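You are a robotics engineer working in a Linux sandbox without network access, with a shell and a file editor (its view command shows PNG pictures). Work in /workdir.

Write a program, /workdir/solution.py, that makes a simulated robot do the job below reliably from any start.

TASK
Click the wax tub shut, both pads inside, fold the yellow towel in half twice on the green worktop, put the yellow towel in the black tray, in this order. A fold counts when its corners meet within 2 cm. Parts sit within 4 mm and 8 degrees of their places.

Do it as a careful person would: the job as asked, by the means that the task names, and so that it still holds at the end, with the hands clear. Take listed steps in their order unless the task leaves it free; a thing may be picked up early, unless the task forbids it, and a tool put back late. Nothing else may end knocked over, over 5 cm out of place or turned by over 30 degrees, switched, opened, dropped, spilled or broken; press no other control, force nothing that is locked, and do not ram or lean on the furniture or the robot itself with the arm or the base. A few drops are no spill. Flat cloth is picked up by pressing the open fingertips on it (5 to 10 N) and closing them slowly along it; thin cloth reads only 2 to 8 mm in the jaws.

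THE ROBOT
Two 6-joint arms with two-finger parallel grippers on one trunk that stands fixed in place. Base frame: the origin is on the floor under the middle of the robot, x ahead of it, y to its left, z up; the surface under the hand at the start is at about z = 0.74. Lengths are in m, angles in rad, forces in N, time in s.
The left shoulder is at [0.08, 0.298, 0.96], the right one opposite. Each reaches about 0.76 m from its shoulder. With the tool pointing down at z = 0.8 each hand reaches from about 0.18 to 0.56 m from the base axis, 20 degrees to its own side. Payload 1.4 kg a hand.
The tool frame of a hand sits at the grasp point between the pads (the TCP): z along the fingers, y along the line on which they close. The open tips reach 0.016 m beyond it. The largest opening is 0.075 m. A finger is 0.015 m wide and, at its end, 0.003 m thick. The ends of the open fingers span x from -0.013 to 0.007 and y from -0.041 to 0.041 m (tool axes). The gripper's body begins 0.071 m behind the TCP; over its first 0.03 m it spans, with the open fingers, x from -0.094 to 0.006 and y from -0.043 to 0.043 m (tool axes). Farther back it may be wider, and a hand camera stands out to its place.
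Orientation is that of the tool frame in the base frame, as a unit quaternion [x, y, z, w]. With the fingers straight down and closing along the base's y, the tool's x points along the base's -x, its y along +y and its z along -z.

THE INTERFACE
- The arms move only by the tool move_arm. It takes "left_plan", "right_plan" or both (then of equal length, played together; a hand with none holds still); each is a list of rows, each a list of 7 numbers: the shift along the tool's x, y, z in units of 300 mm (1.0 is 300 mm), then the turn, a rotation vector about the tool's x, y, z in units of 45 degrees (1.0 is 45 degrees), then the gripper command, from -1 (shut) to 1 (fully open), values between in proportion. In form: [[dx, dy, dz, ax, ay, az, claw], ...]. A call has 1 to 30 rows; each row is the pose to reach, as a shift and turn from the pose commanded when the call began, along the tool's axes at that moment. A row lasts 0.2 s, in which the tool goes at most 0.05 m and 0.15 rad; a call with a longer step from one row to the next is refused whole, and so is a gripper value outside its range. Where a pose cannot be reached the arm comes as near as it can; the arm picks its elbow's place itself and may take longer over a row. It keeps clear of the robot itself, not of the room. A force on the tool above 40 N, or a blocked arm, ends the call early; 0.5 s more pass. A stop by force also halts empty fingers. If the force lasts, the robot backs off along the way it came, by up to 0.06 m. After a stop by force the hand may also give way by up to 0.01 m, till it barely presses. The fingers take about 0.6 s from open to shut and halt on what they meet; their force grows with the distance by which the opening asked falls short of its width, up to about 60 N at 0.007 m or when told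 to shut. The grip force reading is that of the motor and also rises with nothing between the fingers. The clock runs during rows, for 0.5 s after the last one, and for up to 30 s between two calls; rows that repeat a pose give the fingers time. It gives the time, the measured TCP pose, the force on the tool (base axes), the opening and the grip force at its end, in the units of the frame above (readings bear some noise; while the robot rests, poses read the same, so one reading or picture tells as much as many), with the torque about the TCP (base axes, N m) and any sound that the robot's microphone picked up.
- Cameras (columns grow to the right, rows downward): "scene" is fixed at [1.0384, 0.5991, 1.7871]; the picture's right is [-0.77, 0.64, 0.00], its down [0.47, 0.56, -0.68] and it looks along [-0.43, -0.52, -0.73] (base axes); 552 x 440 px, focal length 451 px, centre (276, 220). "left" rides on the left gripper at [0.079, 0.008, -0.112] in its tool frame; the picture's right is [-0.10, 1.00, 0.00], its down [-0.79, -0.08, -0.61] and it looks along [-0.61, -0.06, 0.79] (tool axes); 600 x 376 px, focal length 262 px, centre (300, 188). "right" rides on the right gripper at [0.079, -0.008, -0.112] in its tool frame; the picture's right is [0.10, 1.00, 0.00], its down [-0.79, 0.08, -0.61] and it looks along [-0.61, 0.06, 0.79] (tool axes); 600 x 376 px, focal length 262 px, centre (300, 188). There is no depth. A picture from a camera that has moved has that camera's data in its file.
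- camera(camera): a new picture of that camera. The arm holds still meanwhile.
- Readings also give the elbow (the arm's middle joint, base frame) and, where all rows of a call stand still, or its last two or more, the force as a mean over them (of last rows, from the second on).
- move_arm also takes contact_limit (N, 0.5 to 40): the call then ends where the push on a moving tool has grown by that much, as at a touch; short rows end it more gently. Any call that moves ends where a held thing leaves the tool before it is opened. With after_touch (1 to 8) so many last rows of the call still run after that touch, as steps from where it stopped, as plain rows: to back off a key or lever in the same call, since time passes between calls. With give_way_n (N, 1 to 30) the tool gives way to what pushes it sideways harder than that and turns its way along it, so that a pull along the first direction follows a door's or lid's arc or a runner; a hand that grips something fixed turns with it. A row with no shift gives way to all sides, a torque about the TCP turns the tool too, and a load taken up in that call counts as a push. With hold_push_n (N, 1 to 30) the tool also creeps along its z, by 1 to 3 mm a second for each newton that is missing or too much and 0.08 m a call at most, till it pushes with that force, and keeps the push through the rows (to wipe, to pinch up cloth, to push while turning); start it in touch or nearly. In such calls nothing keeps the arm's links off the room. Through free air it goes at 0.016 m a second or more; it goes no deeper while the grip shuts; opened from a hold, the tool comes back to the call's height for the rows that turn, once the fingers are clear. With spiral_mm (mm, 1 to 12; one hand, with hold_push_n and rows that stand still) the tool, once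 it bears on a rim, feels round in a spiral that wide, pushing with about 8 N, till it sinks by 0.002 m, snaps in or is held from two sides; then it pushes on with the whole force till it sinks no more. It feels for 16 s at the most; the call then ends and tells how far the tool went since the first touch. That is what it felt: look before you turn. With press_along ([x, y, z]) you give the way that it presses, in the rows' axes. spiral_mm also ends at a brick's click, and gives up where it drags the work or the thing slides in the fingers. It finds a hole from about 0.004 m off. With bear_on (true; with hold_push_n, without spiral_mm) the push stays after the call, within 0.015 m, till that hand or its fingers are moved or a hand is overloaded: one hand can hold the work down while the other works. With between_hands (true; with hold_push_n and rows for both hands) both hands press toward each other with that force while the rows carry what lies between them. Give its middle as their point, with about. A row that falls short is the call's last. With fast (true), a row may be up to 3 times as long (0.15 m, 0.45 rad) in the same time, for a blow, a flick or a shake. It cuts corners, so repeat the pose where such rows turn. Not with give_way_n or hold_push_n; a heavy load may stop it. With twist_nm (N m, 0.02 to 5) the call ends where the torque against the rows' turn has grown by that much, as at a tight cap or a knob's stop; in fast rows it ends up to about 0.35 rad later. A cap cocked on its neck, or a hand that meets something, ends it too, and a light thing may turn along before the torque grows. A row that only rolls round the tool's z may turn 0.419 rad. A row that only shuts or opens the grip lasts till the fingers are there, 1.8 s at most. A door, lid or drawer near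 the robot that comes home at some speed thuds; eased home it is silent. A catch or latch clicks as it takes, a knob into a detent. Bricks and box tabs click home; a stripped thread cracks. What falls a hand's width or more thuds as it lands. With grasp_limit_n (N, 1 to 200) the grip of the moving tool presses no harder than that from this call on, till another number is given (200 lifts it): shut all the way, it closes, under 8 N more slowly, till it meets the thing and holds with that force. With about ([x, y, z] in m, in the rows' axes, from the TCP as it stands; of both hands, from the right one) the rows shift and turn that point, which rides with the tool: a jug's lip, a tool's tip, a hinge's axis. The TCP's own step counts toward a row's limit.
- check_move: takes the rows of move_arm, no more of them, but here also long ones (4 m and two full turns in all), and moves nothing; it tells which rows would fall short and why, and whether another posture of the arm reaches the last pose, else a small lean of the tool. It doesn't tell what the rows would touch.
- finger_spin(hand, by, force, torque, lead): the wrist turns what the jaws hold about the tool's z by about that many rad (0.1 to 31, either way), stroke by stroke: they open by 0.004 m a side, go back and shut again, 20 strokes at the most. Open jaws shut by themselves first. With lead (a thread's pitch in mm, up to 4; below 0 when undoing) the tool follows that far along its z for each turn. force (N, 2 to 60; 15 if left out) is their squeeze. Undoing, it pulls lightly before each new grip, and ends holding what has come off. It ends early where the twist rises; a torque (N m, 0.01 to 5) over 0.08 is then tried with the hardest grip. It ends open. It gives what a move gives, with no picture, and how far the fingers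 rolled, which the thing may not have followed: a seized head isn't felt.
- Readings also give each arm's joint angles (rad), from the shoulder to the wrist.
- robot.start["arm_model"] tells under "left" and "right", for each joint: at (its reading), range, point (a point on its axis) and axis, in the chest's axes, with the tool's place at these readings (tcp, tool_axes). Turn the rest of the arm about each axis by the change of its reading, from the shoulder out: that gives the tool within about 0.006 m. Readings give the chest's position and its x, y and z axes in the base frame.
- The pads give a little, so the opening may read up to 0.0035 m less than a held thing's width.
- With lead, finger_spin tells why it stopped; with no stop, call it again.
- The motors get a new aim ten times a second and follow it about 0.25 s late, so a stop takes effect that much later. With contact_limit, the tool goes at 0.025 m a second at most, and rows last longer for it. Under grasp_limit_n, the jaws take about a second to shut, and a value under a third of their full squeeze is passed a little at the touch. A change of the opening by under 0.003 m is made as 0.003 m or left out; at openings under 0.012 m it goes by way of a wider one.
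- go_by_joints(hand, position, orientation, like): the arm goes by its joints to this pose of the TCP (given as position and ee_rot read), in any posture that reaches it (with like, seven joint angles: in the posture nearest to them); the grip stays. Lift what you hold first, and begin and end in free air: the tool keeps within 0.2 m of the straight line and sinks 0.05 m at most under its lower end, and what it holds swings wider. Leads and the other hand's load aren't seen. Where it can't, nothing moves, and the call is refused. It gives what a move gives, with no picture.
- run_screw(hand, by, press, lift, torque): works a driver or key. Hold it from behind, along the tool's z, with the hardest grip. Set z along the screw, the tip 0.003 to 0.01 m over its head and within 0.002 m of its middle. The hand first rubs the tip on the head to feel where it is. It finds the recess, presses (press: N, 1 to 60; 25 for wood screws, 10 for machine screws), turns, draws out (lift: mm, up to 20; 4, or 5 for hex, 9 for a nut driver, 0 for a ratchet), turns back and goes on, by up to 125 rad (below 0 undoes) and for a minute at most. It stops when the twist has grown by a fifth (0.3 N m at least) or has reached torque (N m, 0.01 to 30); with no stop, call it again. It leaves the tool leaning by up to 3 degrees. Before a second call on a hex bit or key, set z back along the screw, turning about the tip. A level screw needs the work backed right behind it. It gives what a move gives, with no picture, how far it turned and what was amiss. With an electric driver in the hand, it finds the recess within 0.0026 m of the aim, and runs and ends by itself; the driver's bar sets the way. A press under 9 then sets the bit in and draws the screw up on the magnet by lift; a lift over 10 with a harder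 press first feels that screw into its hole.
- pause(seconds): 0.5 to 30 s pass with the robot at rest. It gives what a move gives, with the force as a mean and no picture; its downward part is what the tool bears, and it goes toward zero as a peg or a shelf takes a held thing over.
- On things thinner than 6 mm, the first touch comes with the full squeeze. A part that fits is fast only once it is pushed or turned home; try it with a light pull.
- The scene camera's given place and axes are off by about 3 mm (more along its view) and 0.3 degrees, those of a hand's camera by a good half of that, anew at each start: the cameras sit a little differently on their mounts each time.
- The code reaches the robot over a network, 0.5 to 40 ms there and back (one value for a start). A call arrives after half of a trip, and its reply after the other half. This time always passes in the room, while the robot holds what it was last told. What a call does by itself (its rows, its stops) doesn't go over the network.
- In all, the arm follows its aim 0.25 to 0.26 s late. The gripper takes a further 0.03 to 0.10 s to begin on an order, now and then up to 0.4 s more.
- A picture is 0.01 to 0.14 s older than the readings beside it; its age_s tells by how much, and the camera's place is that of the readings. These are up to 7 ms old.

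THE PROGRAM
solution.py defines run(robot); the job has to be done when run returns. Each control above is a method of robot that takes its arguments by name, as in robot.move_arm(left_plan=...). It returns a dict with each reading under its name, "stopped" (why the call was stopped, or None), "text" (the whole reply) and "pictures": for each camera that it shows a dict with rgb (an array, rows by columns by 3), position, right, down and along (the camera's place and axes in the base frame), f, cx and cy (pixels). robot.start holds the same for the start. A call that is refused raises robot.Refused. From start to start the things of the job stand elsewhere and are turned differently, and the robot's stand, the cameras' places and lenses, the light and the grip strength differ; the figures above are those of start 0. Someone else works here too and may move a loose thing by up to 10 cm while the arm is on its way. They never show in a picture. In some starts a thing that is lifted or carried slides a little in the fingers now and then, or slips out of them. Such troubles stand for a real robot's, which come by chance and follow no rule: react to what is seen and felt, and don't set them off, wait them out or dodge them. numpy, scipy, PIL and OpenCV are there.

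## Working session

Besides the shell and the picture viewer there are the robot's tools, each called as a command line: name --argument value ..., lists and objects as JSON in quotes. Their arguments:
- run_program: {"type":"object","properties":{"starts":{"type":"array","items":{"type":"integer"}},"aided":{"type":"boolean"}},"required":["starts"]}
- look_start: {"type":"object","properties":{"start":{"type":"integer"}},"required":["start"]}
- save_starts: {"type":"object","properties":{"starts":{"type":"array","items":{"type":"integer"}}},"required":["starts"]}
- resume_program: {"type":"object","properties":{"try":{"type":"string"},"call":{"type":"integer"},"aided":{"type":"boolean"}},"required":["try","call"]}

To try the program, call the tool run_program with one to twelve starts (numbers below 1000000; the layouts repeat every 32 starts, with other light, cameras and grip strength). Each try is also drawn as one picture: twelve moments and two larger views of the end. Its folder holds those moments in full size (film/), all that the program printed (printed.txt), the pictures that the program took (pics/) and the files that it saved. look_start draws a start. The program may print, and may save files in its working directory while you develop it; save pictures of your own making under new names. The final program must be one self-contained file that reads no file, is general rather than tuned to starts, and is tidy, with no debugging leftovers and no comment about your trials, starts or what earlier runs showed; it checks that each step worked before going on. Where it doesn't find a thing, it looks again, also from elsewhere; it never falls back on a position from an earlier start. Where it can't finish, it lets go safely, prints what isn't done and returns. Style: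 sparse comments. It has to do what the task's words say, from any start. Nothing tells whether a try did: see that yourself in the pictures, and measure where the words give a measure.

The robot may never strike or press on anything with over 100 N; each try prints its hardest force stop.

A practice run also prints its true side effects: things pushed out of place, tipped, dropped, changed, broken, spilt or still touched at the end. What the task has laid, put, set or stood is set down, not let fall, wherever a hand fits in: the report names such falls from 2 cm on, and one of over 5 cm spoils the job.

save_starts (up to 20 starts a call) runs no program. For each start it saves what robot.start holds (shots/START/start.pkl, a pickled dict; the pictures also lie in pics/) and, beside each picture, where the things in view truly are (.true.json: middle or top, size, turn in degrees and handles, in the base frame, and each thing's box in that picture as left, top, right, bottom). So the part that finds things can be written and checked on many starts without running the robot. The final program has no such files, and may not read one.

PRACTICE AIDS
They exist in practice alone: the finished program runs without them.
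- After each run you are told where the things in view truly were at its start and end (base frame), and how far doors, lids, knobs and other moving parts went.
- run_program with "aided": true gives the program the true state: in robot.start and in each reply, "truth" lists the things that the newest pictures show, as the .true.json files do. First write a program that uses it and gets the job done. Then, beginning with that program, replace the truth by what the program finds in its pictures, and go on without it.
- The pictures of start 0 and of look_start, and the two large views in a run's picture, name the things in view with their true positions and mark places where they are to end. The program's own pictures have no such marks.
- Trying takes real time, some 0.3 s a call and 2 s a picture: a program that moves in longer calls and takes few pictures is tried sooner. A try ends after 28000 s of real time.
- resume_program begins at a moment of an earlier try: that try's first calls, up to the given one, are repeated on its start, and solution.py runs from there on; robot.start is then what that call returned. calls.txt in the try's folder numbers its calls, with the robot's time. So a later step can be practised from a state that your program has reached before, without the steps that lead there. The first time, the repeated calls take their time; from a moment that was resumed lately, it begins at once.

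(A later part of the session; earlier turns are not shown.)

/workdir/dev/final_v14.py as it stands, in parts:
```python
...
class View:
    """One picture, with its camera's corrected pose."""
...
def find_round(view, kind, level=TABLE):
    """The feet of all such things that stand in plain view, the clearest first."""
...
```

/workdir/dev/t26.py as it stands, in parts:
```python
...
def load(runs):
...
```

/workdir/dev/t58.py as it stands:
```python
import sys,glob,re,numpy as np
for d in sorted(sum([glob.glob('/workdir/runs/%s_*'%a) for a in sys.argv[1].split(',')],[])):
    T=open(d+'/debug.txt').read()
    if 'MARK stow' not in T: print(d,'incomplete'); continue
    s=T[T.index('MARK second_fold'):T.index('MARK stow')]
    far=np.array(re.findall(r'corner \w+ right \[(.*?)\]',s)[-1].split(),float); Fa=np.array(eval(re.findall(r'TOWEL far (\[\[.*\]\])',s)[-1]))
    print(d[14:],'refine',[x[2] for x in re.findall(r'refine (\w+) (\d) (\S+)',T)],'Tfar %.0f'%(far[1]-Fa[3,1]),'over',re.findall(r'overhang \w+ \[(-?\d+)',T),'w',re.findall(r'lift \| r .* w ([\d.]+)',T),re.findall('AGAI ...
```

View /workdir/runs/168_start1125/film.png

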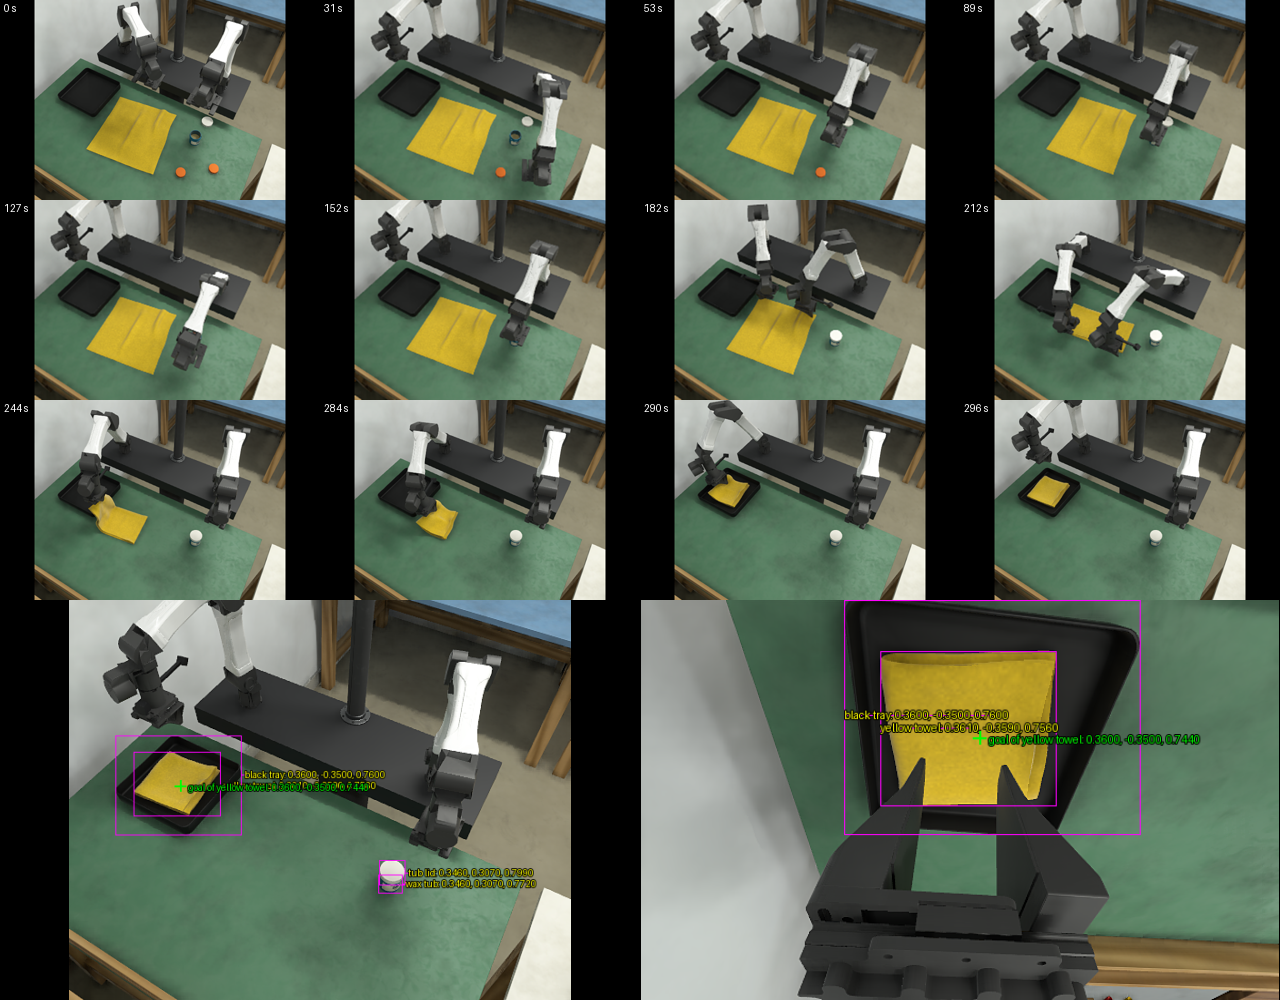

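```bash
cd /workdir && cat runs/168_*/printed.txt; for r in 154,155 156,157 158,159 161; do echo == $r; python3 dev/t42.py $r 0; done; python3 dev/t42.py 158,159,161 40; python3 dev/t58.py 161
```

```text
== 154,155
                Ax1   Ay1   Bx1   By1   Ax2   Ay2   Bx2   By2   Cx2   Cy2    Ax    Ay    Bx    By    Cx    Cy    m1    m2    mS  m2_3  mS_3
 24 over 20: [ 5  1  1 14 12]
mean           -4.3   0.7   2.2  13.5  -3.5   0.9  -3.0   2.8  -4.4  -4.4  -2.9  -1.3  -1.2   2.8   3.0  -9.2  14.9  11.3  14.5  20.8  20.8
sd              4.7   2.1   5.2   3.7   4.3   2.1   5.8   3.9   3.7   5.1   2.3   4.1   4.5   4.5   3.2   5.4   4.6   3.0   3.2   2.1   3.2
== 156,157
                Ax1   Ay1   Bx1   By1   Ax2   Ay2   Bx2   By2   Cx2   Cy2    Ax    Ay    Bx    By    Cx    Cy    m1    m2    mS  m2_3  mS_3
 24 over 20: [ 3  0  1 13  7]
mean           -3.1   0.8   2.7  13.8  -2.3   1.1  -2.5   4.2  -3.4  -2.7  -1.8   1.2  -1.0   7.1   3.4  -4.9  14.8  10.9  14.8  20.9  19.7
sd              3.0   2.1   5.1   3.1   3.2   2.2   5.1   4.1   3.8   4.9   2.5   3.2   3.9   5.9   3.9   6.4   3.8   2.1   2.7   2.9   2.6
== 158,159
                Ax1   Ay1   Bx1   By1   Ax2   Ay2   Bx2   By2   Cx2   Cy2    Ax    Ay    Bx    By    Cx    Cy    m1    m2    mS  m2_3  mS_3
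 23 over 20: [0 1 3 7 7]
mean           -2.4   0.3   0.9  12.0  -1.6   0.3  -0.6   5.1  -2.3  -2.9  -1.0   1.3  -0.8   9.5   3.8  -3.4  12.3  11.2  15.5  19.9  20.0
sd              1.9   2.1   2.5   2.3   1.9   2.0   3.9   6.3   2.3   6.5   1.6   1.6   3.5   6.8   3.1   7.4   2.4   4.1   4.3   2.6   3.6
== 161
                Ax1   Ay1   Bx1   By1   Ax2   Ay2   Bx2   By2   Cx2   Cy2    Ax    Ay    Bx    By    Cx    Cy    m1    m2    mS  m2_3  mS_3
 12 over 20: [0 0 0 2 1]
mean           -0.4   0.1   2.4  12.7   0.2   0.3  -1.1   4.9  -2.8  -2.7   0.7  -0.3  -0.8   8.2   3.9  -4.5  13.4  10.0  14.4  18.9  19.1
sd              2.7   2.5   4.1   2.6   2.2   2.5   4.6   3.6   2.0   3.0   1.8   2.9   4.3   3.8   2.5   4.0   3.3   3.1   2.1   1.4   1.5
                Ax1   Ay1   Bx1   By1   Ax2   Ay2   Bx2   By2   Cx2   Cy2    Ax    Ay    Bx    By    Cx    Cy    m1    m2    mS  m2_3  mS_3
 35 over 20: [0 1 3 9 8]
158_start584     -4    -2    -1     9    -2    -1    -5    24    -7    16    -1     1    -9    31    -3    19     9    25    32    25    32
159_start598     -2    -1    -0    17    -2     0    -8    -9    -3   -19    -2     1    -2    -5     6   -20    17    19    22    26    28
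159_start600     -2     1     0     9     1     1    -1    18    -2     9     1     2    -2    20     2     8     9    18    20    20    21
161_start600      1    -0     1     9     2    -0    -3    11    -4     2     3    -3    -4    14     1    -1     9    13    18    17    19
161_start584     -0    -2    -1     9     2    -1    -4     9    -1    -4     2    -6    -2     9     4    -7     9    14    17    19    19
161_start608      3    -0     8    16     2    -0     9     4    -7    -2     3     3     7     7     6   -10    18    17    17    21    23
158_start579     -3    -1     3    14    -4    -0     0     6    -6    -4    -3     1     2     6     6   -10    14    12    16    21    22
158_start588     -1     2     2    10    -2     2     1     6    -2    -5    -3     4     0    10     6    -5    10    11    16    19    18
158_start583     -3    -2    -2    13    -0    -2    -6     6    -4    -1    -1     2    -6    10     1    -4    14    10    16    17    17
159_start590      1    -0    -3    12     2    -0    -2     4     1    -4     1     3    -4    12     3    -2    12     9    16    19    19
158_start580     -3     1    -3    13    -1     0    -4    -1    -5   -10    -2     3    -4     6     0    -9    14    12    16    22    19
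159_start593      1     1     9    13     2     2     8     5    -3    -2     1     3     7     7    11    -8    16    14    16    20    23
159_start591     -3    -0    -2    12    -2    -1     2     6     1    -2    -1     0     1    15     6     4    12     8    15    18    18
159_start599     -2     4     1    10     1     3     0     6    -1    -5    -2     3    -3     8     2    -6    10    11    15    18    18
161_start604      1    -0     2    11     1    -0    -3    10    -3    -2     2    -5    -2     9     3    -5    11    12    15    18    20
161_start609     -0    -2     4    12     1    -2    -5     4    -6    -5    -1     1    -7     8    -1    -5    12     9    14    20    18
161_start610      2    -4    -0    10     2    -3    -4     1    -3    -8     2     0    -5     7     1    -6    10     9    14    22    19
161_start598     -0    -2    -5    13     1    -2    -7     1    -3    -5     0    -2    -5     0     5   -10    14     8    14    17    20
161_start606      0     0     2    13     0     0     3     2    -1    -4     0     2     1    10     6    -3    13     7    14    19    18
158_start589     -4     1     1     8    -3     1     4     6     1    -5     3     0     2    11     6    -2     8    11    14    20    18
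158_start581     -2     0     1    11    -2     0    -3    -1    -5    -7    -1     1    -1     2     5   -10    11     9    13    23    22
158_start582     -2     0     2    14    -2    -1     3     6     2    -3     0    -2     3    11     7    -1    14     9    13    18    17
158_start586     -0    -1     2    10    -0    -2     1     5    -0    -5    -1     0    -1    11     2    -2    10    10    13    19    17
159_start594     -0    -2     3    13    -0    -1     2     8    -3     2     0     2    -2    11     1    -2    13     9    13    19    17
159_start597     -3     2     3    17    -4     4     4     6    -3     5    -3     3     3    13     5     4    17     8    13    19    17
159_start596     -1    -2    -2    12    -1    -2    -7     5    -3    -5    -2     1    -1    11     1    -2    12    10    13    25    19
158_start585     -6     3    -0    10    -4     4    -3     4    -3    -4    -1     0    -2     4     3    -8    10     8    13    18    19
159_start592     -2    -1     1    11    -0    -1     4     6    -0    -4     2     0     5    12     9     0    11    11    13    19    19
159_start601     -2    -1     2    13    -3    -1    -4     6    -5    -1    -3     0    -4     6     1    -6    13     7    13    19    19
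161_start605      2     5     9    17     1     4     4     7    -2     2     2     2     5    12     7     2    19     8    13    18    18
158_start587     -6     5     3    14    -4     5    -0    -2    -2    -4    -2     4    -1     5     2    -7    14     9    12    17    20
161_start603     -4     1    -2    15    -4     1    -6     0    -0    -6    -2     1     0     2     5    -9    15     9    12    20    20
161_start607     -1     2     3    13     0     2    -0     5    -2    -1    -1     3    -2    12     3     1    13     6    12    17    17
158_start578     -5    -4     1    11    -4    -4    -0    -3    -1    -8    -2    -1     0     2     5    -9    11     8    12    19    20
161_start602     -7     4     8    15    -5     6     4     5    -2     0    -2     0     5     9     7    -1    17     9    11    18    17
mean           -1.7   0.2   1.4  12.2  -1.0   0.3  -0.8   5.0  -2.5  -2.8  -0.4   0.8  -0.8   9.1   3.8  -3.8  12.6  10.8  15.1  19.6  19.7
sd              2.4   2.2   3.3   2.4   2.2   2.2   4.2   5.5   2.2   5.5   1.9   2.3   3.8   6.0   2.9   6.5   2.8   3.8   3.7   2.3   3.1
161_start584 refine ['4.0', '-1.3', '-6.8'] Tfar 8 over ['0', '4', '28', '14'] w ['7.3', '14.3'] []
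161_start598 refine ['2.7', '3.6', '-3.7'] Tfar 1 over ['1', '-4', '23'] w ['6.9', '12.9'] []
161_start600 refine ['1.1', '3.3', '-8.3'] Tfar 11 over ['5', '2', '11'] w ['7.0', '13.0'] []
161_start602 refine ['4.8', '3.3', '1.5'] Tfar 6 over ['-2', '-2', '14'] w ['6.1', '13.3'] []
161_start603 refine ['3.5', '3.0', '-2.3'] Tfar 2 over ['1', '-4', '15'] w ['6.4', '12.5'] []
161_start604 refine ['5.0', '2.2', '2.0'] Tfar 1 over ['6', '6', '13'] w ['7.3', '12.4'] []
161_start605 refine ['3.7', '0.7', '-1.0'] Tfar 8 over ['5', '3', '19'] w ['5.3', '12.9'] []
161_start606 refine ['3.4', '2.3', '-3.9'] Tfar 7 over ['0', '2', '13'] w ['6.3', '13.5'] []
161_start607 refine ['3.9', '1.1', '-0.6'] Tfar 5 over ['0', '1', '9'] w ['6.8', '12.6'] []
161_start608 refine ['2.0', '1.8', '-0.5'] Tfar 4 over ['-2', '8', '16'] w ['6.8', '12.0'] []
161_start609 refine ['2.1', '4.8', '-2.9'] Tfar 2 over ['-2', '-3', '25'] w ['6.5', '12.6'] []
161_start610 refine ['-0.6', '2.8', '-5.3'] Tfar 2 over ['-1', '-3', '8'] w ['6.2', '13.0'] []
```

run_program --starts '[1132,1133,1134,1135,1136,1137,1138,1139,1140,1141,1142,1143]'

```text
start 1132: the program ran to its end; ended at 279 s after 265 calls; force stops 0; side effects: none; picture: runs/169_start1132/film.png
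truly, at the start (base frame, m): wax tub middle [0.291, 0.423, 0.772], turned 179.0 degrees; wax pad middle [0.339, 0.567, 0.748], turned 116.0 degrees; wax pad middle [0.33, 0.327, 0.748], turned -132.0 degrees; tub lid middle [0.546, 0.355, 0.747], turned 164.0 degrees; yellow towel middle [0.479, 0.054, 0.744], its own corners [[0.289, 0.209, 0.744], [0.315, -0.134, 0.743], [0.671, -0.109, 0.745], [0.641, 0.245, 0.744]], 98% lying open; green worktop top [0.552, 0.05, 0.74], turned -90.0 degrees; black tray top [0.41, -0.3, 0.744], turned -90.0 degrees; black tray middle [0.41, -0.3, 0.76], turned -90.0 degrees
truly, at the end (base frame, m): wax tub middle [0.257, 0.363, 0.772], turned 178.0 degrees; tub lid middle [0.257, 0.363, 0.799], turned 75.0 degrees; yellow towel middle [0.411, -0.306, 0.756], its own corners [[0.484, -0.21, 0.752], [0.483, -0.203, 0.758], [0.488, -0.218, 0.764], [0.483, -0.213, 0.747]], 26% lying open; green worktop top [0.552, 0.05, 0.74], turned -90.0 degrees; black tray top [0.41, -0.3, 0.744], turned -90.0 degrees; black tray middle [0.41, -0.3, 0.76], turned -90.0 degrees

start 1133: the program ran to its end; ended at 284 s after 249 calls; force stops 0; side effects: none; picture: runs/169_start1133/film.png
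truly, at the start (base frame, m): wax tub middle [0.321, 0.298, 0.772], turned 103.0 degrees; wax pad middle [0.533, 0.477, 0.748], turned 91.0 degrees; wax pad middle [0.515, 0.34, 0.748], turned 45.0 degrees; tub lid middle [0.343, 0.492, 0.747], turned -7.0 degrees; yellow towel middle [0.552, 0.073, 0.744], its own corners [[0.38, 0.248, 0.744], [0.368, -0.095, 0.743], [0.725, -0.111, 0.745], [0.734, 0.245, 0.744]], 98% lying open; green worktop top [0.602, 0.05, 0.74], turned -90.0 degrees; black tray top [0.46, -0.3, 0.744], turned -90.0 degrees; black tray middle [0.46, -0.3, 0.76], turned -90.0 degrees
truly, at the end (base frame, m): wax tub middle [0.323, 0.302, 0.772], turned 104.0 degrees; tub lid middle [0.323, 0.302, 0.799], turned -41.0 degrees; yellow towel middle [0.459, -0.31, 0.756], its own corners [[0.537, -0.216, 0.752], [0.538, -0.212, 0.757], [0.54, -0.227, 0.764], [0.532, -0.217, 0.747]], 26% lying open; green worktop top [0.602, 0.05, 0.74], turned -90.0 degrees; black tray top [0.46, -0.3, 0.744], turned -90.0 degrees; black tray middle [0.46, -0.3, 0.76], turned -90.0 degrees

start 1134: the program ran to its end; ended at 343 s after 310 calls; force stops 0; side effects: none; picture: runs/169_start1134/film.png
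truly, at the start (base frame, m): wax tub middle [0.494, 0.206, 0.772], turned 133.0 degrees; wax pad middle [0.29, 0.193, 0.748], turned 155.0 degrees; wax pad middle [0.461, 0.355, 0.748], turned -132.0 degrees; tub lid middle [0.321, 0.313, 0.747], turned 43.0 degrees; yellow towel middle [0.458, -0.081, 0.744], its own corners [[0.256, 0.057, 0.744], [0.31, -0.281, 0.743], [0.663, -0.228, 0.745], [0.604, 0.123, 0.744]], 98% lying open; green worktop top [0.552, -0.1, 0.74], turned -90.0 degrees; black tray top [0.41, -0.45, 0.744], turned -90.0 degrees; red tray middle [0.31, 0.81, 0.753], turned -90.0 degrees
truly, at the end (base frame, m): wax tub middle [0.501, 0.206, 0.772], turned 134.0 degrees; tub lid middle [0.501, 0.206, 0.799], turned 62.0 degrees; yellow towel middle [0.413, -0.465, 0.757], its own corners [[0.493, -0.38, 0.752], [0.485, -0.364, 0.75], [0.493, -0.374, 0.763], [0.488, -0.373, 0.748]], 26% lying open; green worktop top [0.552, -0.1, 0.74], turned -90.0 degrees; black tray top [0.41, -0.45, 0.744], turned -90.0 degrees; black tray middle [0.41, -0.45, 0.76], turned -90.0 degrees

start 1135: the program ran to its end; ended at 286 s after 276 calls; force stops 0; side effects: none; picture: runs/169_start1135/film.png
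truly, at the start (base frame, m): wax tub middle [0.274, 0.189, 0.772], turned -72.0 degrees; wax pad middle [0.563, 0.268, 0.748], turned 122.0 degrees; wax pad middle [0.241, 0.109, 0.748], turned -9.0 degrees; tub lid middle [0.316, 0.079, 0.747], turned -176.0 degrees; yellow towel middle [0.492, -0.143, 0.744], its own corners [[0.287, -0.008, 0.744], [0.347, -0.346, 0.743], [0.699, -0.286, 0.745], [0.634, 0.064, 0.744]], 98% lying open; green worktop top [0.502, -0.15, 0.74], turned -90.0 degrees; black tray top [0.36, -0.5, 0.744], turned -90.0 degrees
truly, at the end (base frame, m): wax tub middle [0.272, 0.19, 0.772], turned -72.0 degrees; tub lid middle [0.272, 0.19, 0.799], turned -162.0 degrees; yellow towel middle [0.365, -0.508, 0.756], its own corners [[0.443, -0.414, 0.753], [0.442, -0.412, 0.758], [0.452, -0.426, 0.764], [0.443, -0.414, 0.747]], 26% lying open; green worktop top [0.502, -0.15, 0.74], turned -90.0 degrees; black tray top [0.36, -0.5, 0.744], turned -90.0 degrees; black tray middle [0.36, -0.5, 0.76], turned -90.0 degrees

start 1136: the program ran to its end; ended at 302 s after 276 calls; force stops 0; side effects: none; picture: runs/169_start1136/film.png
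truly, at the start (base frame, m): wax tub middle [0.318, 0.327, 0.772], turned 90.0 degrees; wax pad middle [0.619, 0.377, 0.748], turned 49.0 degrees; wax pad middle [0.52, 0.328, 0.748], turned 89.0 degrees; tub lid middle [0.348, 0.503, 0.747], turned -145.0 degrees; yellow towel middle [0.446, 0.048, 0.744], its own corners [[0.258, 0.206, 0.744], [0.278, -0.137, 0.743], [0.635, -0.119, 0.745], [0.611, 0.236, 0.744]], 97% lying open; green worktop top [0.552, 0.0, 0.74], turned -90.0 degrees; black tray top [0.41, -0.35, 0.744], turned -90.0 degrees; black tray middle [0.41, -0.35, 0.76], turned -90.0 degrees
truly, at the end (base frame, m): wax tub middle [0.317, 0.328, 0.772], turned 90.0 degrees; tub lid middle [0.317, 0.328, 0.799], turned -175.0 degrees; yellow towel middle [0.409, -0.351, 0.756], its own corners [[0.481, -0.254, 0.752], [0.481, -0.25, 0.758], [0.485, -0.263, 0.764], [0.482, -0.253, 0.747]], 26% lying open; green worktop top [0.552, 0.0, 0.74], turned -90.0 degrees; black tray top [0.41, -0.35, 0.744], turned -90.0 degrees; black tray middle [0.41, -0.35, 0.76], turned -90.0 degrees

start 1137: the program ran to its end; ended at 280 s after 247 calls; force stops 0; side effects: none; picture: runs/169_start1137/film.png
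truly, at the start (base frame, m): wax tub middle [0.53, 0.262, 0.772], turned 104.0 degrees; wax pad middle [0.428, 0.327, 0.748], turned 67.0 degrees; wax pad middle [0.315, 0.404, 0.748], turned 23.0 degrees; tub lid middle [0.322, 0.304, 0.747], turned -85.0 degrees; yellow towel middle [0.539, 0.043, 0.744], its own corners [[0.351, 0.201, 0.744], [0.372, -0.142, 0.743], [0.728, -0.124, 0.745], [0.704, 0.231, 0.744]], 98% lying open; green worktop top [0.602, 0.0, 0.74], turned -90.0 degrees; black tray top [0.46, -0.35, 0.744], turned -90.0 degrees; black tray middle [0.46, -0.35, 0.76], turned -90.0 degrees
truly, at the end (base frame, m): wax tub middle [0.533, 0.26, 0.772], turned 105.0 degrees; tub lid middle [0.533, 0.26, 0.799], turned 9.0 degrees; yellow towel middle [0.46, -0.357, 0.756], its own corners [[0.528, -0.258, 0.753], [0.525, -0.248, 0.758], [0.532, -0.264, 0.764], [0.528, -0.259, 0.747]], 26% lying open; green worktop top [0.602, 0.0, 0.74], turned -90.0 degrees; black tray top [0.46, -0.35, 0.744], turned -90.0 degrees; black tray middle [0.46, -0.35, 0.76], turned -90.0 degrees

start 1138: the program ran to its end; ended at 276 s after 266 calls; force stops 0; side effects: none; picture: runs/169_start1138/film.png
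truly, at the start (base frame, m): wax tub middle [0.49, 0.23, 0.772], turned 114.0 degrees; wax pad middle [0.279, 0.173, 0.748], turned 61.0 degrees; wax pad middle [0.478, 0.42, 0.748], turned 56.0 degrees; tub lid middle [0.282, 0.287, 0.747], turned -72.0 degrees; yellow towel middle [0.465, -0.098, 0.744], its own corners [[0.271, 0.052, 0.744], [0.305, -0.29, 0.743], [0.661, -0.257, 0.745], [0.622, 0.097, 0.744]], 98% lying open; green worktop top [0.552, -0.1, 0.74], turned -90.0 degrees; black tray top [0.41, -0.45, 0.744], turned -90.0 degrees
truly, at the end (base frame, m): wax tub middle [0.44, 0.286, 0.772], turned 106.0 degrees; tub lid middle [0.44, 0.286, 0.799], turned -70.0 degrees; yellow towel middle [0.412, -0.454, 0.756], its own corners [[0.487, -0.36, 0.753], [0.487, -0.353, 0.757], [0.493, -0.369, 0.765], [0.488, -0.36, 0.747]], 27% lying open; green worktop top [0.552, -0.1, 0.74], turned -90.0 degrees; black tray top [0.41, -0.45, 0.744], turned -90.0 degrees; black tray middle [0.41, -0.45, 0.76], turned -90.0 degrees

start 1139: the program ran to its end; ended at 381 s after 327 calls; force stops 0; side effects: none; picture: runs/169_start1139/film.png
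truly, at the start (base frame, m): wax tub middle [0.488, 0.405, 0.772], turned 141.0 degrees; wax pad middle [0.659, 0.24, 0.748], turned 0.0 degrees; wax pad middle [0.575, 0.167, 0.748], turned 83.0 degrees; tub lid middle [0.394, 0.114, 0.747], turned 21.0 degrees; yellow towel middle [0.594, -0.083, 0.744], its own corners [[0.394, 0.059, 0.744], [0.442, -0.28, 0.743], [0.796, -0.234, 0.745], [0.744, 0.118, 0.744]], 98% lying open; green worktop top [0.652, -0.1, 0.74], turned -90.0 degrees; black tray top [0.51, -0.45, 0.744], turned -90.0 degrees
truly, at the end (base frame, m): wax tub middle [0.485, 0.411, 0.772], turned 139.0 degrees; tub lid middle [0.485, 0.411, 0.799], turned 5.0 degrees; yellow towel middle [0.514, -0.453, 0.756], its own corners [[0.592, -0.361, 0.752], [0.594, -0.354, 0.757], [0.596, -0.367, 0.764], [0.591, -0.364, 0.747]], 26% lying open; green worktop top [0.652, -0.1, 0.74], turned -90.0 degrees; black tray top [0.51, -0.45, 0.744], turned -90.0 degrees; black tray middle [0.51, -0.45, 0.76], turned -90.0 degrees

start 1140: the program ran to its end; ended at 282 s after 252 calls; force stops 0; side effects: none; picture: runs/169_start1140/film.png
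truly, at the start (base frame, m): wax tub middle [0.353, 0.288, 0.772], turned -43.0 degrees; wax pad middle [0.306, 0.179, 0.748], turned -144.0 degrees; wax pad middle [0.528, 0.341, 0.748], turned 2.0 degrees; tub lid middle [0.339, 0.379, 0.747], turned -93.0 degrees; yellow towel middle [0.458, -0.028, 0.744], its own corners [[0.264, 0.123, 0.744], [0.298, -0.219, 0.743], [0.653, -0.187, 0.745], [0.616, 0.166, 0.744]], 97% lying open; green worktop top [0.552, -0.05, 0.74], turned -90.0 degrees; black tray top [0.41, -0.4, 0.744], turned -90.0 degrees; red tray middle [0.31, 0.86, 0.753], turned -90.0 degrees
truly, at the end (base frame, m): wax tub middle [0.351, 0.288, 0.772], turned -43.0 degrees; tub lid middle [0.351, 0.288, 0.799], turned -132.0 degrees; yellow towel middle [0.408, -0.406, 0.756], its own corners [[0.481, -0.313, 0.752], [0.484, -0.306, 0.755], [0.49, -0.32, 0.764], [0.481, -0.31, 0.747]], 27% lying open; green worktop top [0.552, -0.05, 0.74], turned -90.0 degrees; black tray top [0.41, -0.4, 0.744], turned -90.0 degrees; black tray middle [0.41, -0.4, 0.76], turned -90.0 degrees

start 1141: the program ran to its end; ended at 291 s after 295 calls; force stops 0; side effects: none; picture: runs/169_start1141/film.png
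truly, at the start (base frame, m): wax tub middle [0.29, 0.226, 0.772], turned -106.0 degrees; wax pad middle [0.328, 0.371, 0.748], turned -167.0 degrees; wax pad middle [0.631, 0.326, 0.748], turned -173.0 degrees; tub lid middle [0.398, 0.267, 0.747], turned -28.0 degrees; yellow towel middle [0.456, -0.043, 0.744], its own corners [[0.256, 0.098, 0.744], [0.305, -0.241, 0.743], [0.659, -0.193, 0.745], [0.605, 0.159, 0.744]], 98% lying open; green worktop top [0.552, -0.05, 0.74], turned -90.0 degrees; black tray top [0.41, -0.4, 0.744], turned -90.0 degrees
truly, at the end (base frame, m): wax tub middle [0.314, 0.274, 0.772], turned -106.0 degrees; tub lid middle [0.314, 0.274, 0.799], turned -28.0 degrees; yellow towel middle [0.423, -0.404, 0.756], its own corners [[0.499, -0.31, 0.753], [0.493, -0.299, 0.755], [0.499, -0.317, 0.763], [0.498, -0.31, 0.747]], 26% lying open; green worktop top [0.552, -0.05, 0.74], turned -90.0 degrees; black tray top [0.41, -0.4, 0.744], turned -90.0 degrees; black tray middle [0.41, -0.4, 0.76], turned -90.0 degrees

start 1142: the program ran to its end; ended at 348 s after 328 calls; force stops 0; side effects: none; picture: runs/169_start1142/film.png
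truly, at the start (base frame, m): wax tub middle [0.308, 0.513, 0.772], turned -179.0 degrees; wax pad middle [0.348, 0.246, 0.748], turned 36.0 degrees; wax pad middle [0.491, 0.424, 0.748], turned 131.0 degrees; tub lid middle [0.335, 0.374, 0.747], turned -47.0 degrees; yellow towel middle [0.431, 0.003, 0.744], its own corners [[0.233, 0.148, 0.744], [0.276, -0.192, 0.743], [0.631, -0.151, 0.745], [0.584, 0.202, 0.744]], 98% lying open; green worktop top [0.502, 0.0, 0.74], turned -90.0 degrees; black tray top [0.36, -0.35, 0.744], turned -90.0 degrees
truly, at the end (base frame, m): wax tub middle [0.307, 0.513, 0.772], turned -179.0 degrees; tub lid middle [0.307, 0.513, 0.799], turned -4.0 degrees; yellow towel middle [0.364, -0.36, 0.756], its own corners [[0.435, -0.263, 0.752], [0.437, -0.256, 0.758], [0.44, -0.271, 0.764], [0.436, -0.264, 0.747]], 26% lying open; green worktop top [0.502, 0.0, 0.74], turned -90.0 degrees; black tray top [0.36, -0.35, 0.744], turned -90.0 degrees; black tray middle [0.36, -0.35, 0.76], turned -90.0 degrees

start 1143: the program ran to its end; ended at 279 s after 259 calls; force stops 0; side effects: none; picture: runs/169_start1143/film.png
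truly, at the start (base frame, m): wax tub middle [0.305, 0.269, 0.772], turned 70.0 degrees; wax pad middle [0.513, 0.287, 0.748], turned 16.0 degrees; wax pad middle [0.473, 0.436, 0.748], turned 115.0 degrees; tub lid middle [0.309, 0.426, 0.747], turned -157.0 degrees; yellow towel middle [0.521, 0.004, 0.744], its own corners [[0.313, 0.134, 0.744], [0.381, -0.202, 0.743], [0.731, -0.135, 0.745], [0.659, 0.213, 0.744]], 98% lying open; green worktop top [0.552, 0.0, 0.74], turned -90.0 degrees; black tray top [0.41, -0.35, 0.744], turned -90.0 degrees; black tray middle [0.41, -0.35, 0.76], turned -90.0 degrees
truly, at the end (base frame, m): wax tub middle [0.304, 0.27, 0.772], turned 70.0 degrees; tub lid middle [0.304, 0.27, 0.799], turned 168.0 degrees; yellow towel middle [0.415, -0.359, 0.756], its own corners [[0.489, -0.266, 0.752], [0.491, -0.258, 0.755], [0.495, -0.272, 0.765], [0.491, -0.266, 0.747]], 26% lying open; green worktop top [0.552, 0.0, 0.74], turned -90.0 degrees; black tray top [0.41, -0.35, 0.744], turned -90.0 degrees; black tray middle [0.41, -0.35, 0.76], turned -90.0 degrees
```

```bash
cd /workdir && cat runs/169_*/printed.txt; ls runs/169_start1132/pics | head -60 | tr '\n' ' '; cat > dev/moved.py <<'E'
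import sys, glob, json, re
import numpy as np
from PIL import Image, ImageDraw
sys.path.insert(0, '/workdir/dev')
import importlib.util
spec = importlib.util.spec_from_file_location('S', '/workdir/dev/final_v14.py'); S = importlib.util.module_from_spec(spec); spec.loader.exec_module(S)
for d in sys.argv[1:]:
    print(d)
    for f in sorted(glob.glob('/workdir/runs/%s/pics/*_scene.png' % d))[:14]:
        j = json.load(open(f[:-4] + '.json')) if glob.glob(f[:-4] + '.json') else j
        pic = {k: (np.array(v) if isinstance(v, list) else v) for k, v in j.items()}
        pic['rgb'] = np.array(Image.open(f).convert('RGB'))
        try:
            v = S.View(pic)
            print('  ', f.split('/')[-1], [(k, [np.round(x[:2], 3).tolist() for x in S.find_round(v, k, S.TABLE)]) for k in S.KINDS])
        except Exception as e: print(f, e, j.keys()); break
E
python3 dev/moved.py 169_start1132 169_start1138 169_start1141
```

```text
000_left.json 000_left.png 000_right.json 000_right.png 000_scene.json 000_scene.png 001_scene.json 001_scene.png 002_left.json 002_left.png 003_right.json 003_right.png 006_left.json 006_left.png 007_right.json 007_right.png 011_left.json 011_left.png 012_right.json 012_right.png 016_left.json 016_left.png 017_right.json 017_right.png 023_left.json 023_left.png 024_scene.json 024_scene.png 028_left.json 028_left.png 042_left.json 042_left.png 045_left.json 045_left.png 049_left.json 049_left.png 056_left.json 056_left.png 062_left.json 062_left.png 065_left.json 065_left.png 083_left.json 083_left.png 090_left.json 090_left.png 101_left.json 101_left.png 104_left.json 104_left.png 108_left.json 108_left.png 119_left.json 119_left.png 125_left.json 125_left.png 128_left.json 128_left.png 139_left.json 139_left.png 169_start1132
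   000_scene.png [('pad', [[0.335, 0.326], [0.343, 0.566]]), ('lid', [[0.55, 0.355]]), ('tub', [[0.295, 0.422]])]
   001_scene.png [('pad', [[0.343, 0.566], [0.335, 0.326]]), ('lid', [[0.55, 0.355]]), ('tub', [[0.295, 0.422]])]
   024_scene.png [('pad', [[0.343, 0.566], [0.335, 0.327]]), ('lid', [[0.55, 0.355]]), ('tub', [[0.262, 0.362]])]
   197_scene.png [('pad', []), ('lid', []), ('tub', [])]
   198_scene.png [('pad', []), ('lid', []), ('tub', [[0.26, 0.362]])]
   199_scene.png [('pad', []), ('lid', []), ('tub', [[0.26, 0.362]])]
   220_scene.png [('pad', []), ('lid', []), ('tub', [])]
   221_scene.png [('pad', []), ('lid', []), ('tub', [])]
   237_scene.png [('pad', []), ('lid', []), ('tub', [])]
   238_scene.png [('pad', []), ('lid', []), ('tub', [])]
   239_scene.png [('pad', []), ('lid', []), ('tub', [])]
   257_scene.png [('pad', []), ('lid', []), ('tub', [[0.261, 0.362]])]
   258_scene.png [('pad', []), ('lid', []), ('tub', [[0.26, 0.362]])]
   270_scene.png [('pad', []), ('lid', []), ('tub', [[0.26, 0.362]])]
169_start1138
   000_scene.png [('pad', [[0.49, 0.407], [0.294, 0.162]]), ('lid', [[0.298, 0.274]]), ('tub', [[0.501, 0.22]])]
   001_scene.png [('pad', [[0.489, 0.408], [0.293, 0.162]]), ('lid', [[0.298, 0.274]]), ('tub', [[0.501, 0.22]])]
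   023_scene.png [('pad', [[0.49, 0.407], [0.294, 0.162]]), ('lid', [[0.298, 0.274]]), ('tub', [[0.451, 0.275]])]
   179_scene.png [('pad', []), ('lid', [[0.375, 0.327]]), ('tub', [])]
   180_scene.png [('pad', []), ('lid', [[0.375, 0.327]]), ('tub', [])]
   181_scene.png [('pad', []), ('lid', [[0.375, 0.327]]), ('tub', [])]
   207_scene.png [('pad', []), ('lid', [[0.375, 0.327]]), ('tub', [])]
   208_scene.png [('pad', []), ('lid', [[0.375, 0.327]]), ('tub', [])]
   223_scene.png [('pad', []), ('lid', [[0.375, 0.327]]), ('tub', [])]
   224_scene.png [('pad', []), ('lid', [[0.375, 0.327]]), ('tub', [])]
   225_scene.png [('pad', []), ('lid', [[0.375, 0.327]]), ('tub', [])]
   244_scene.png [('pad', []), ('lid', [[0.375, 0.327]]), ('tub', [])]
   245_scene.png [('pad', []), ('lid', [[0.375, 0.327]]), ('tub', [])]
   268_scene.png [('pad', []), ('lid', [[0.375, 0.327]]), ('tub', [])]
169_start1141
   000_scene.png [('pad', [[0.327, 0.365], [0.629, 0.32]]), ('lid', [[0.397, 0.26]]), ('tub', [[0.289, 0.22]])]
   001_scene.png [('pad', [[0.327, 0.365], [0.629, 0.32]]), ('lid', [[0.397, 0.26]]), ('tub', [[0.289, 0.22]])]
   024_scene.png [('pad', [[0.327, 0.365], [0.629, 0.32]]), ('lid', [[0.396, 0.261]]), ('tub', [[0.316, 0.268]])]
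   110_scene.png [('pad', [[0.6, 0.326]]), ('lid', [[0.397, 0.26]]), ('tub', [[0.317, 0.267]])]
   116_scene.png [('pad', [[0.469, 0.217]]), ('lid', [[0.396, 0.261]]), ('tub', [[0.316, 0.268]])]
   223_scene.png [('pad', []), ('lid', [[0.225, 0.281]]), ('tub', [[0.313, 0.268]])]
   224_scene.png [('pad', []), ('lid', [[0.225, 0.281]]), ('tub', [[0.313, 0.268]])]
   225_scene.png [('pad', []), ('lid', [[0.225, 0.281]]), ('tub', [[0.313, 0.268]])]
   246_scene.png [('pad', []), ('lid', []), ('tub', [[0.313, 0.268]])]
   247_scene.png [('pad', []), ('lid', []), ('tub', [[0.313, 0.268]])]
   261_scene.png [('pad', []), ('lid', [[0.225, 0.281]]), ('tub', [[0.313, 0.268]])]
   262_scene.png [('pad', []), ('lid', [[0.225, 0.281]]), ('tub', [[0.313, 0.268]])]
   263_scene.png [('pad', []), ('lid', [[0.225, 0.281]]), ('tub', [[0.313, 0.268]])]
   280_scene.png [('pad', []), ('lid', []), ('tub', [[0.313, 0.268]])]
```

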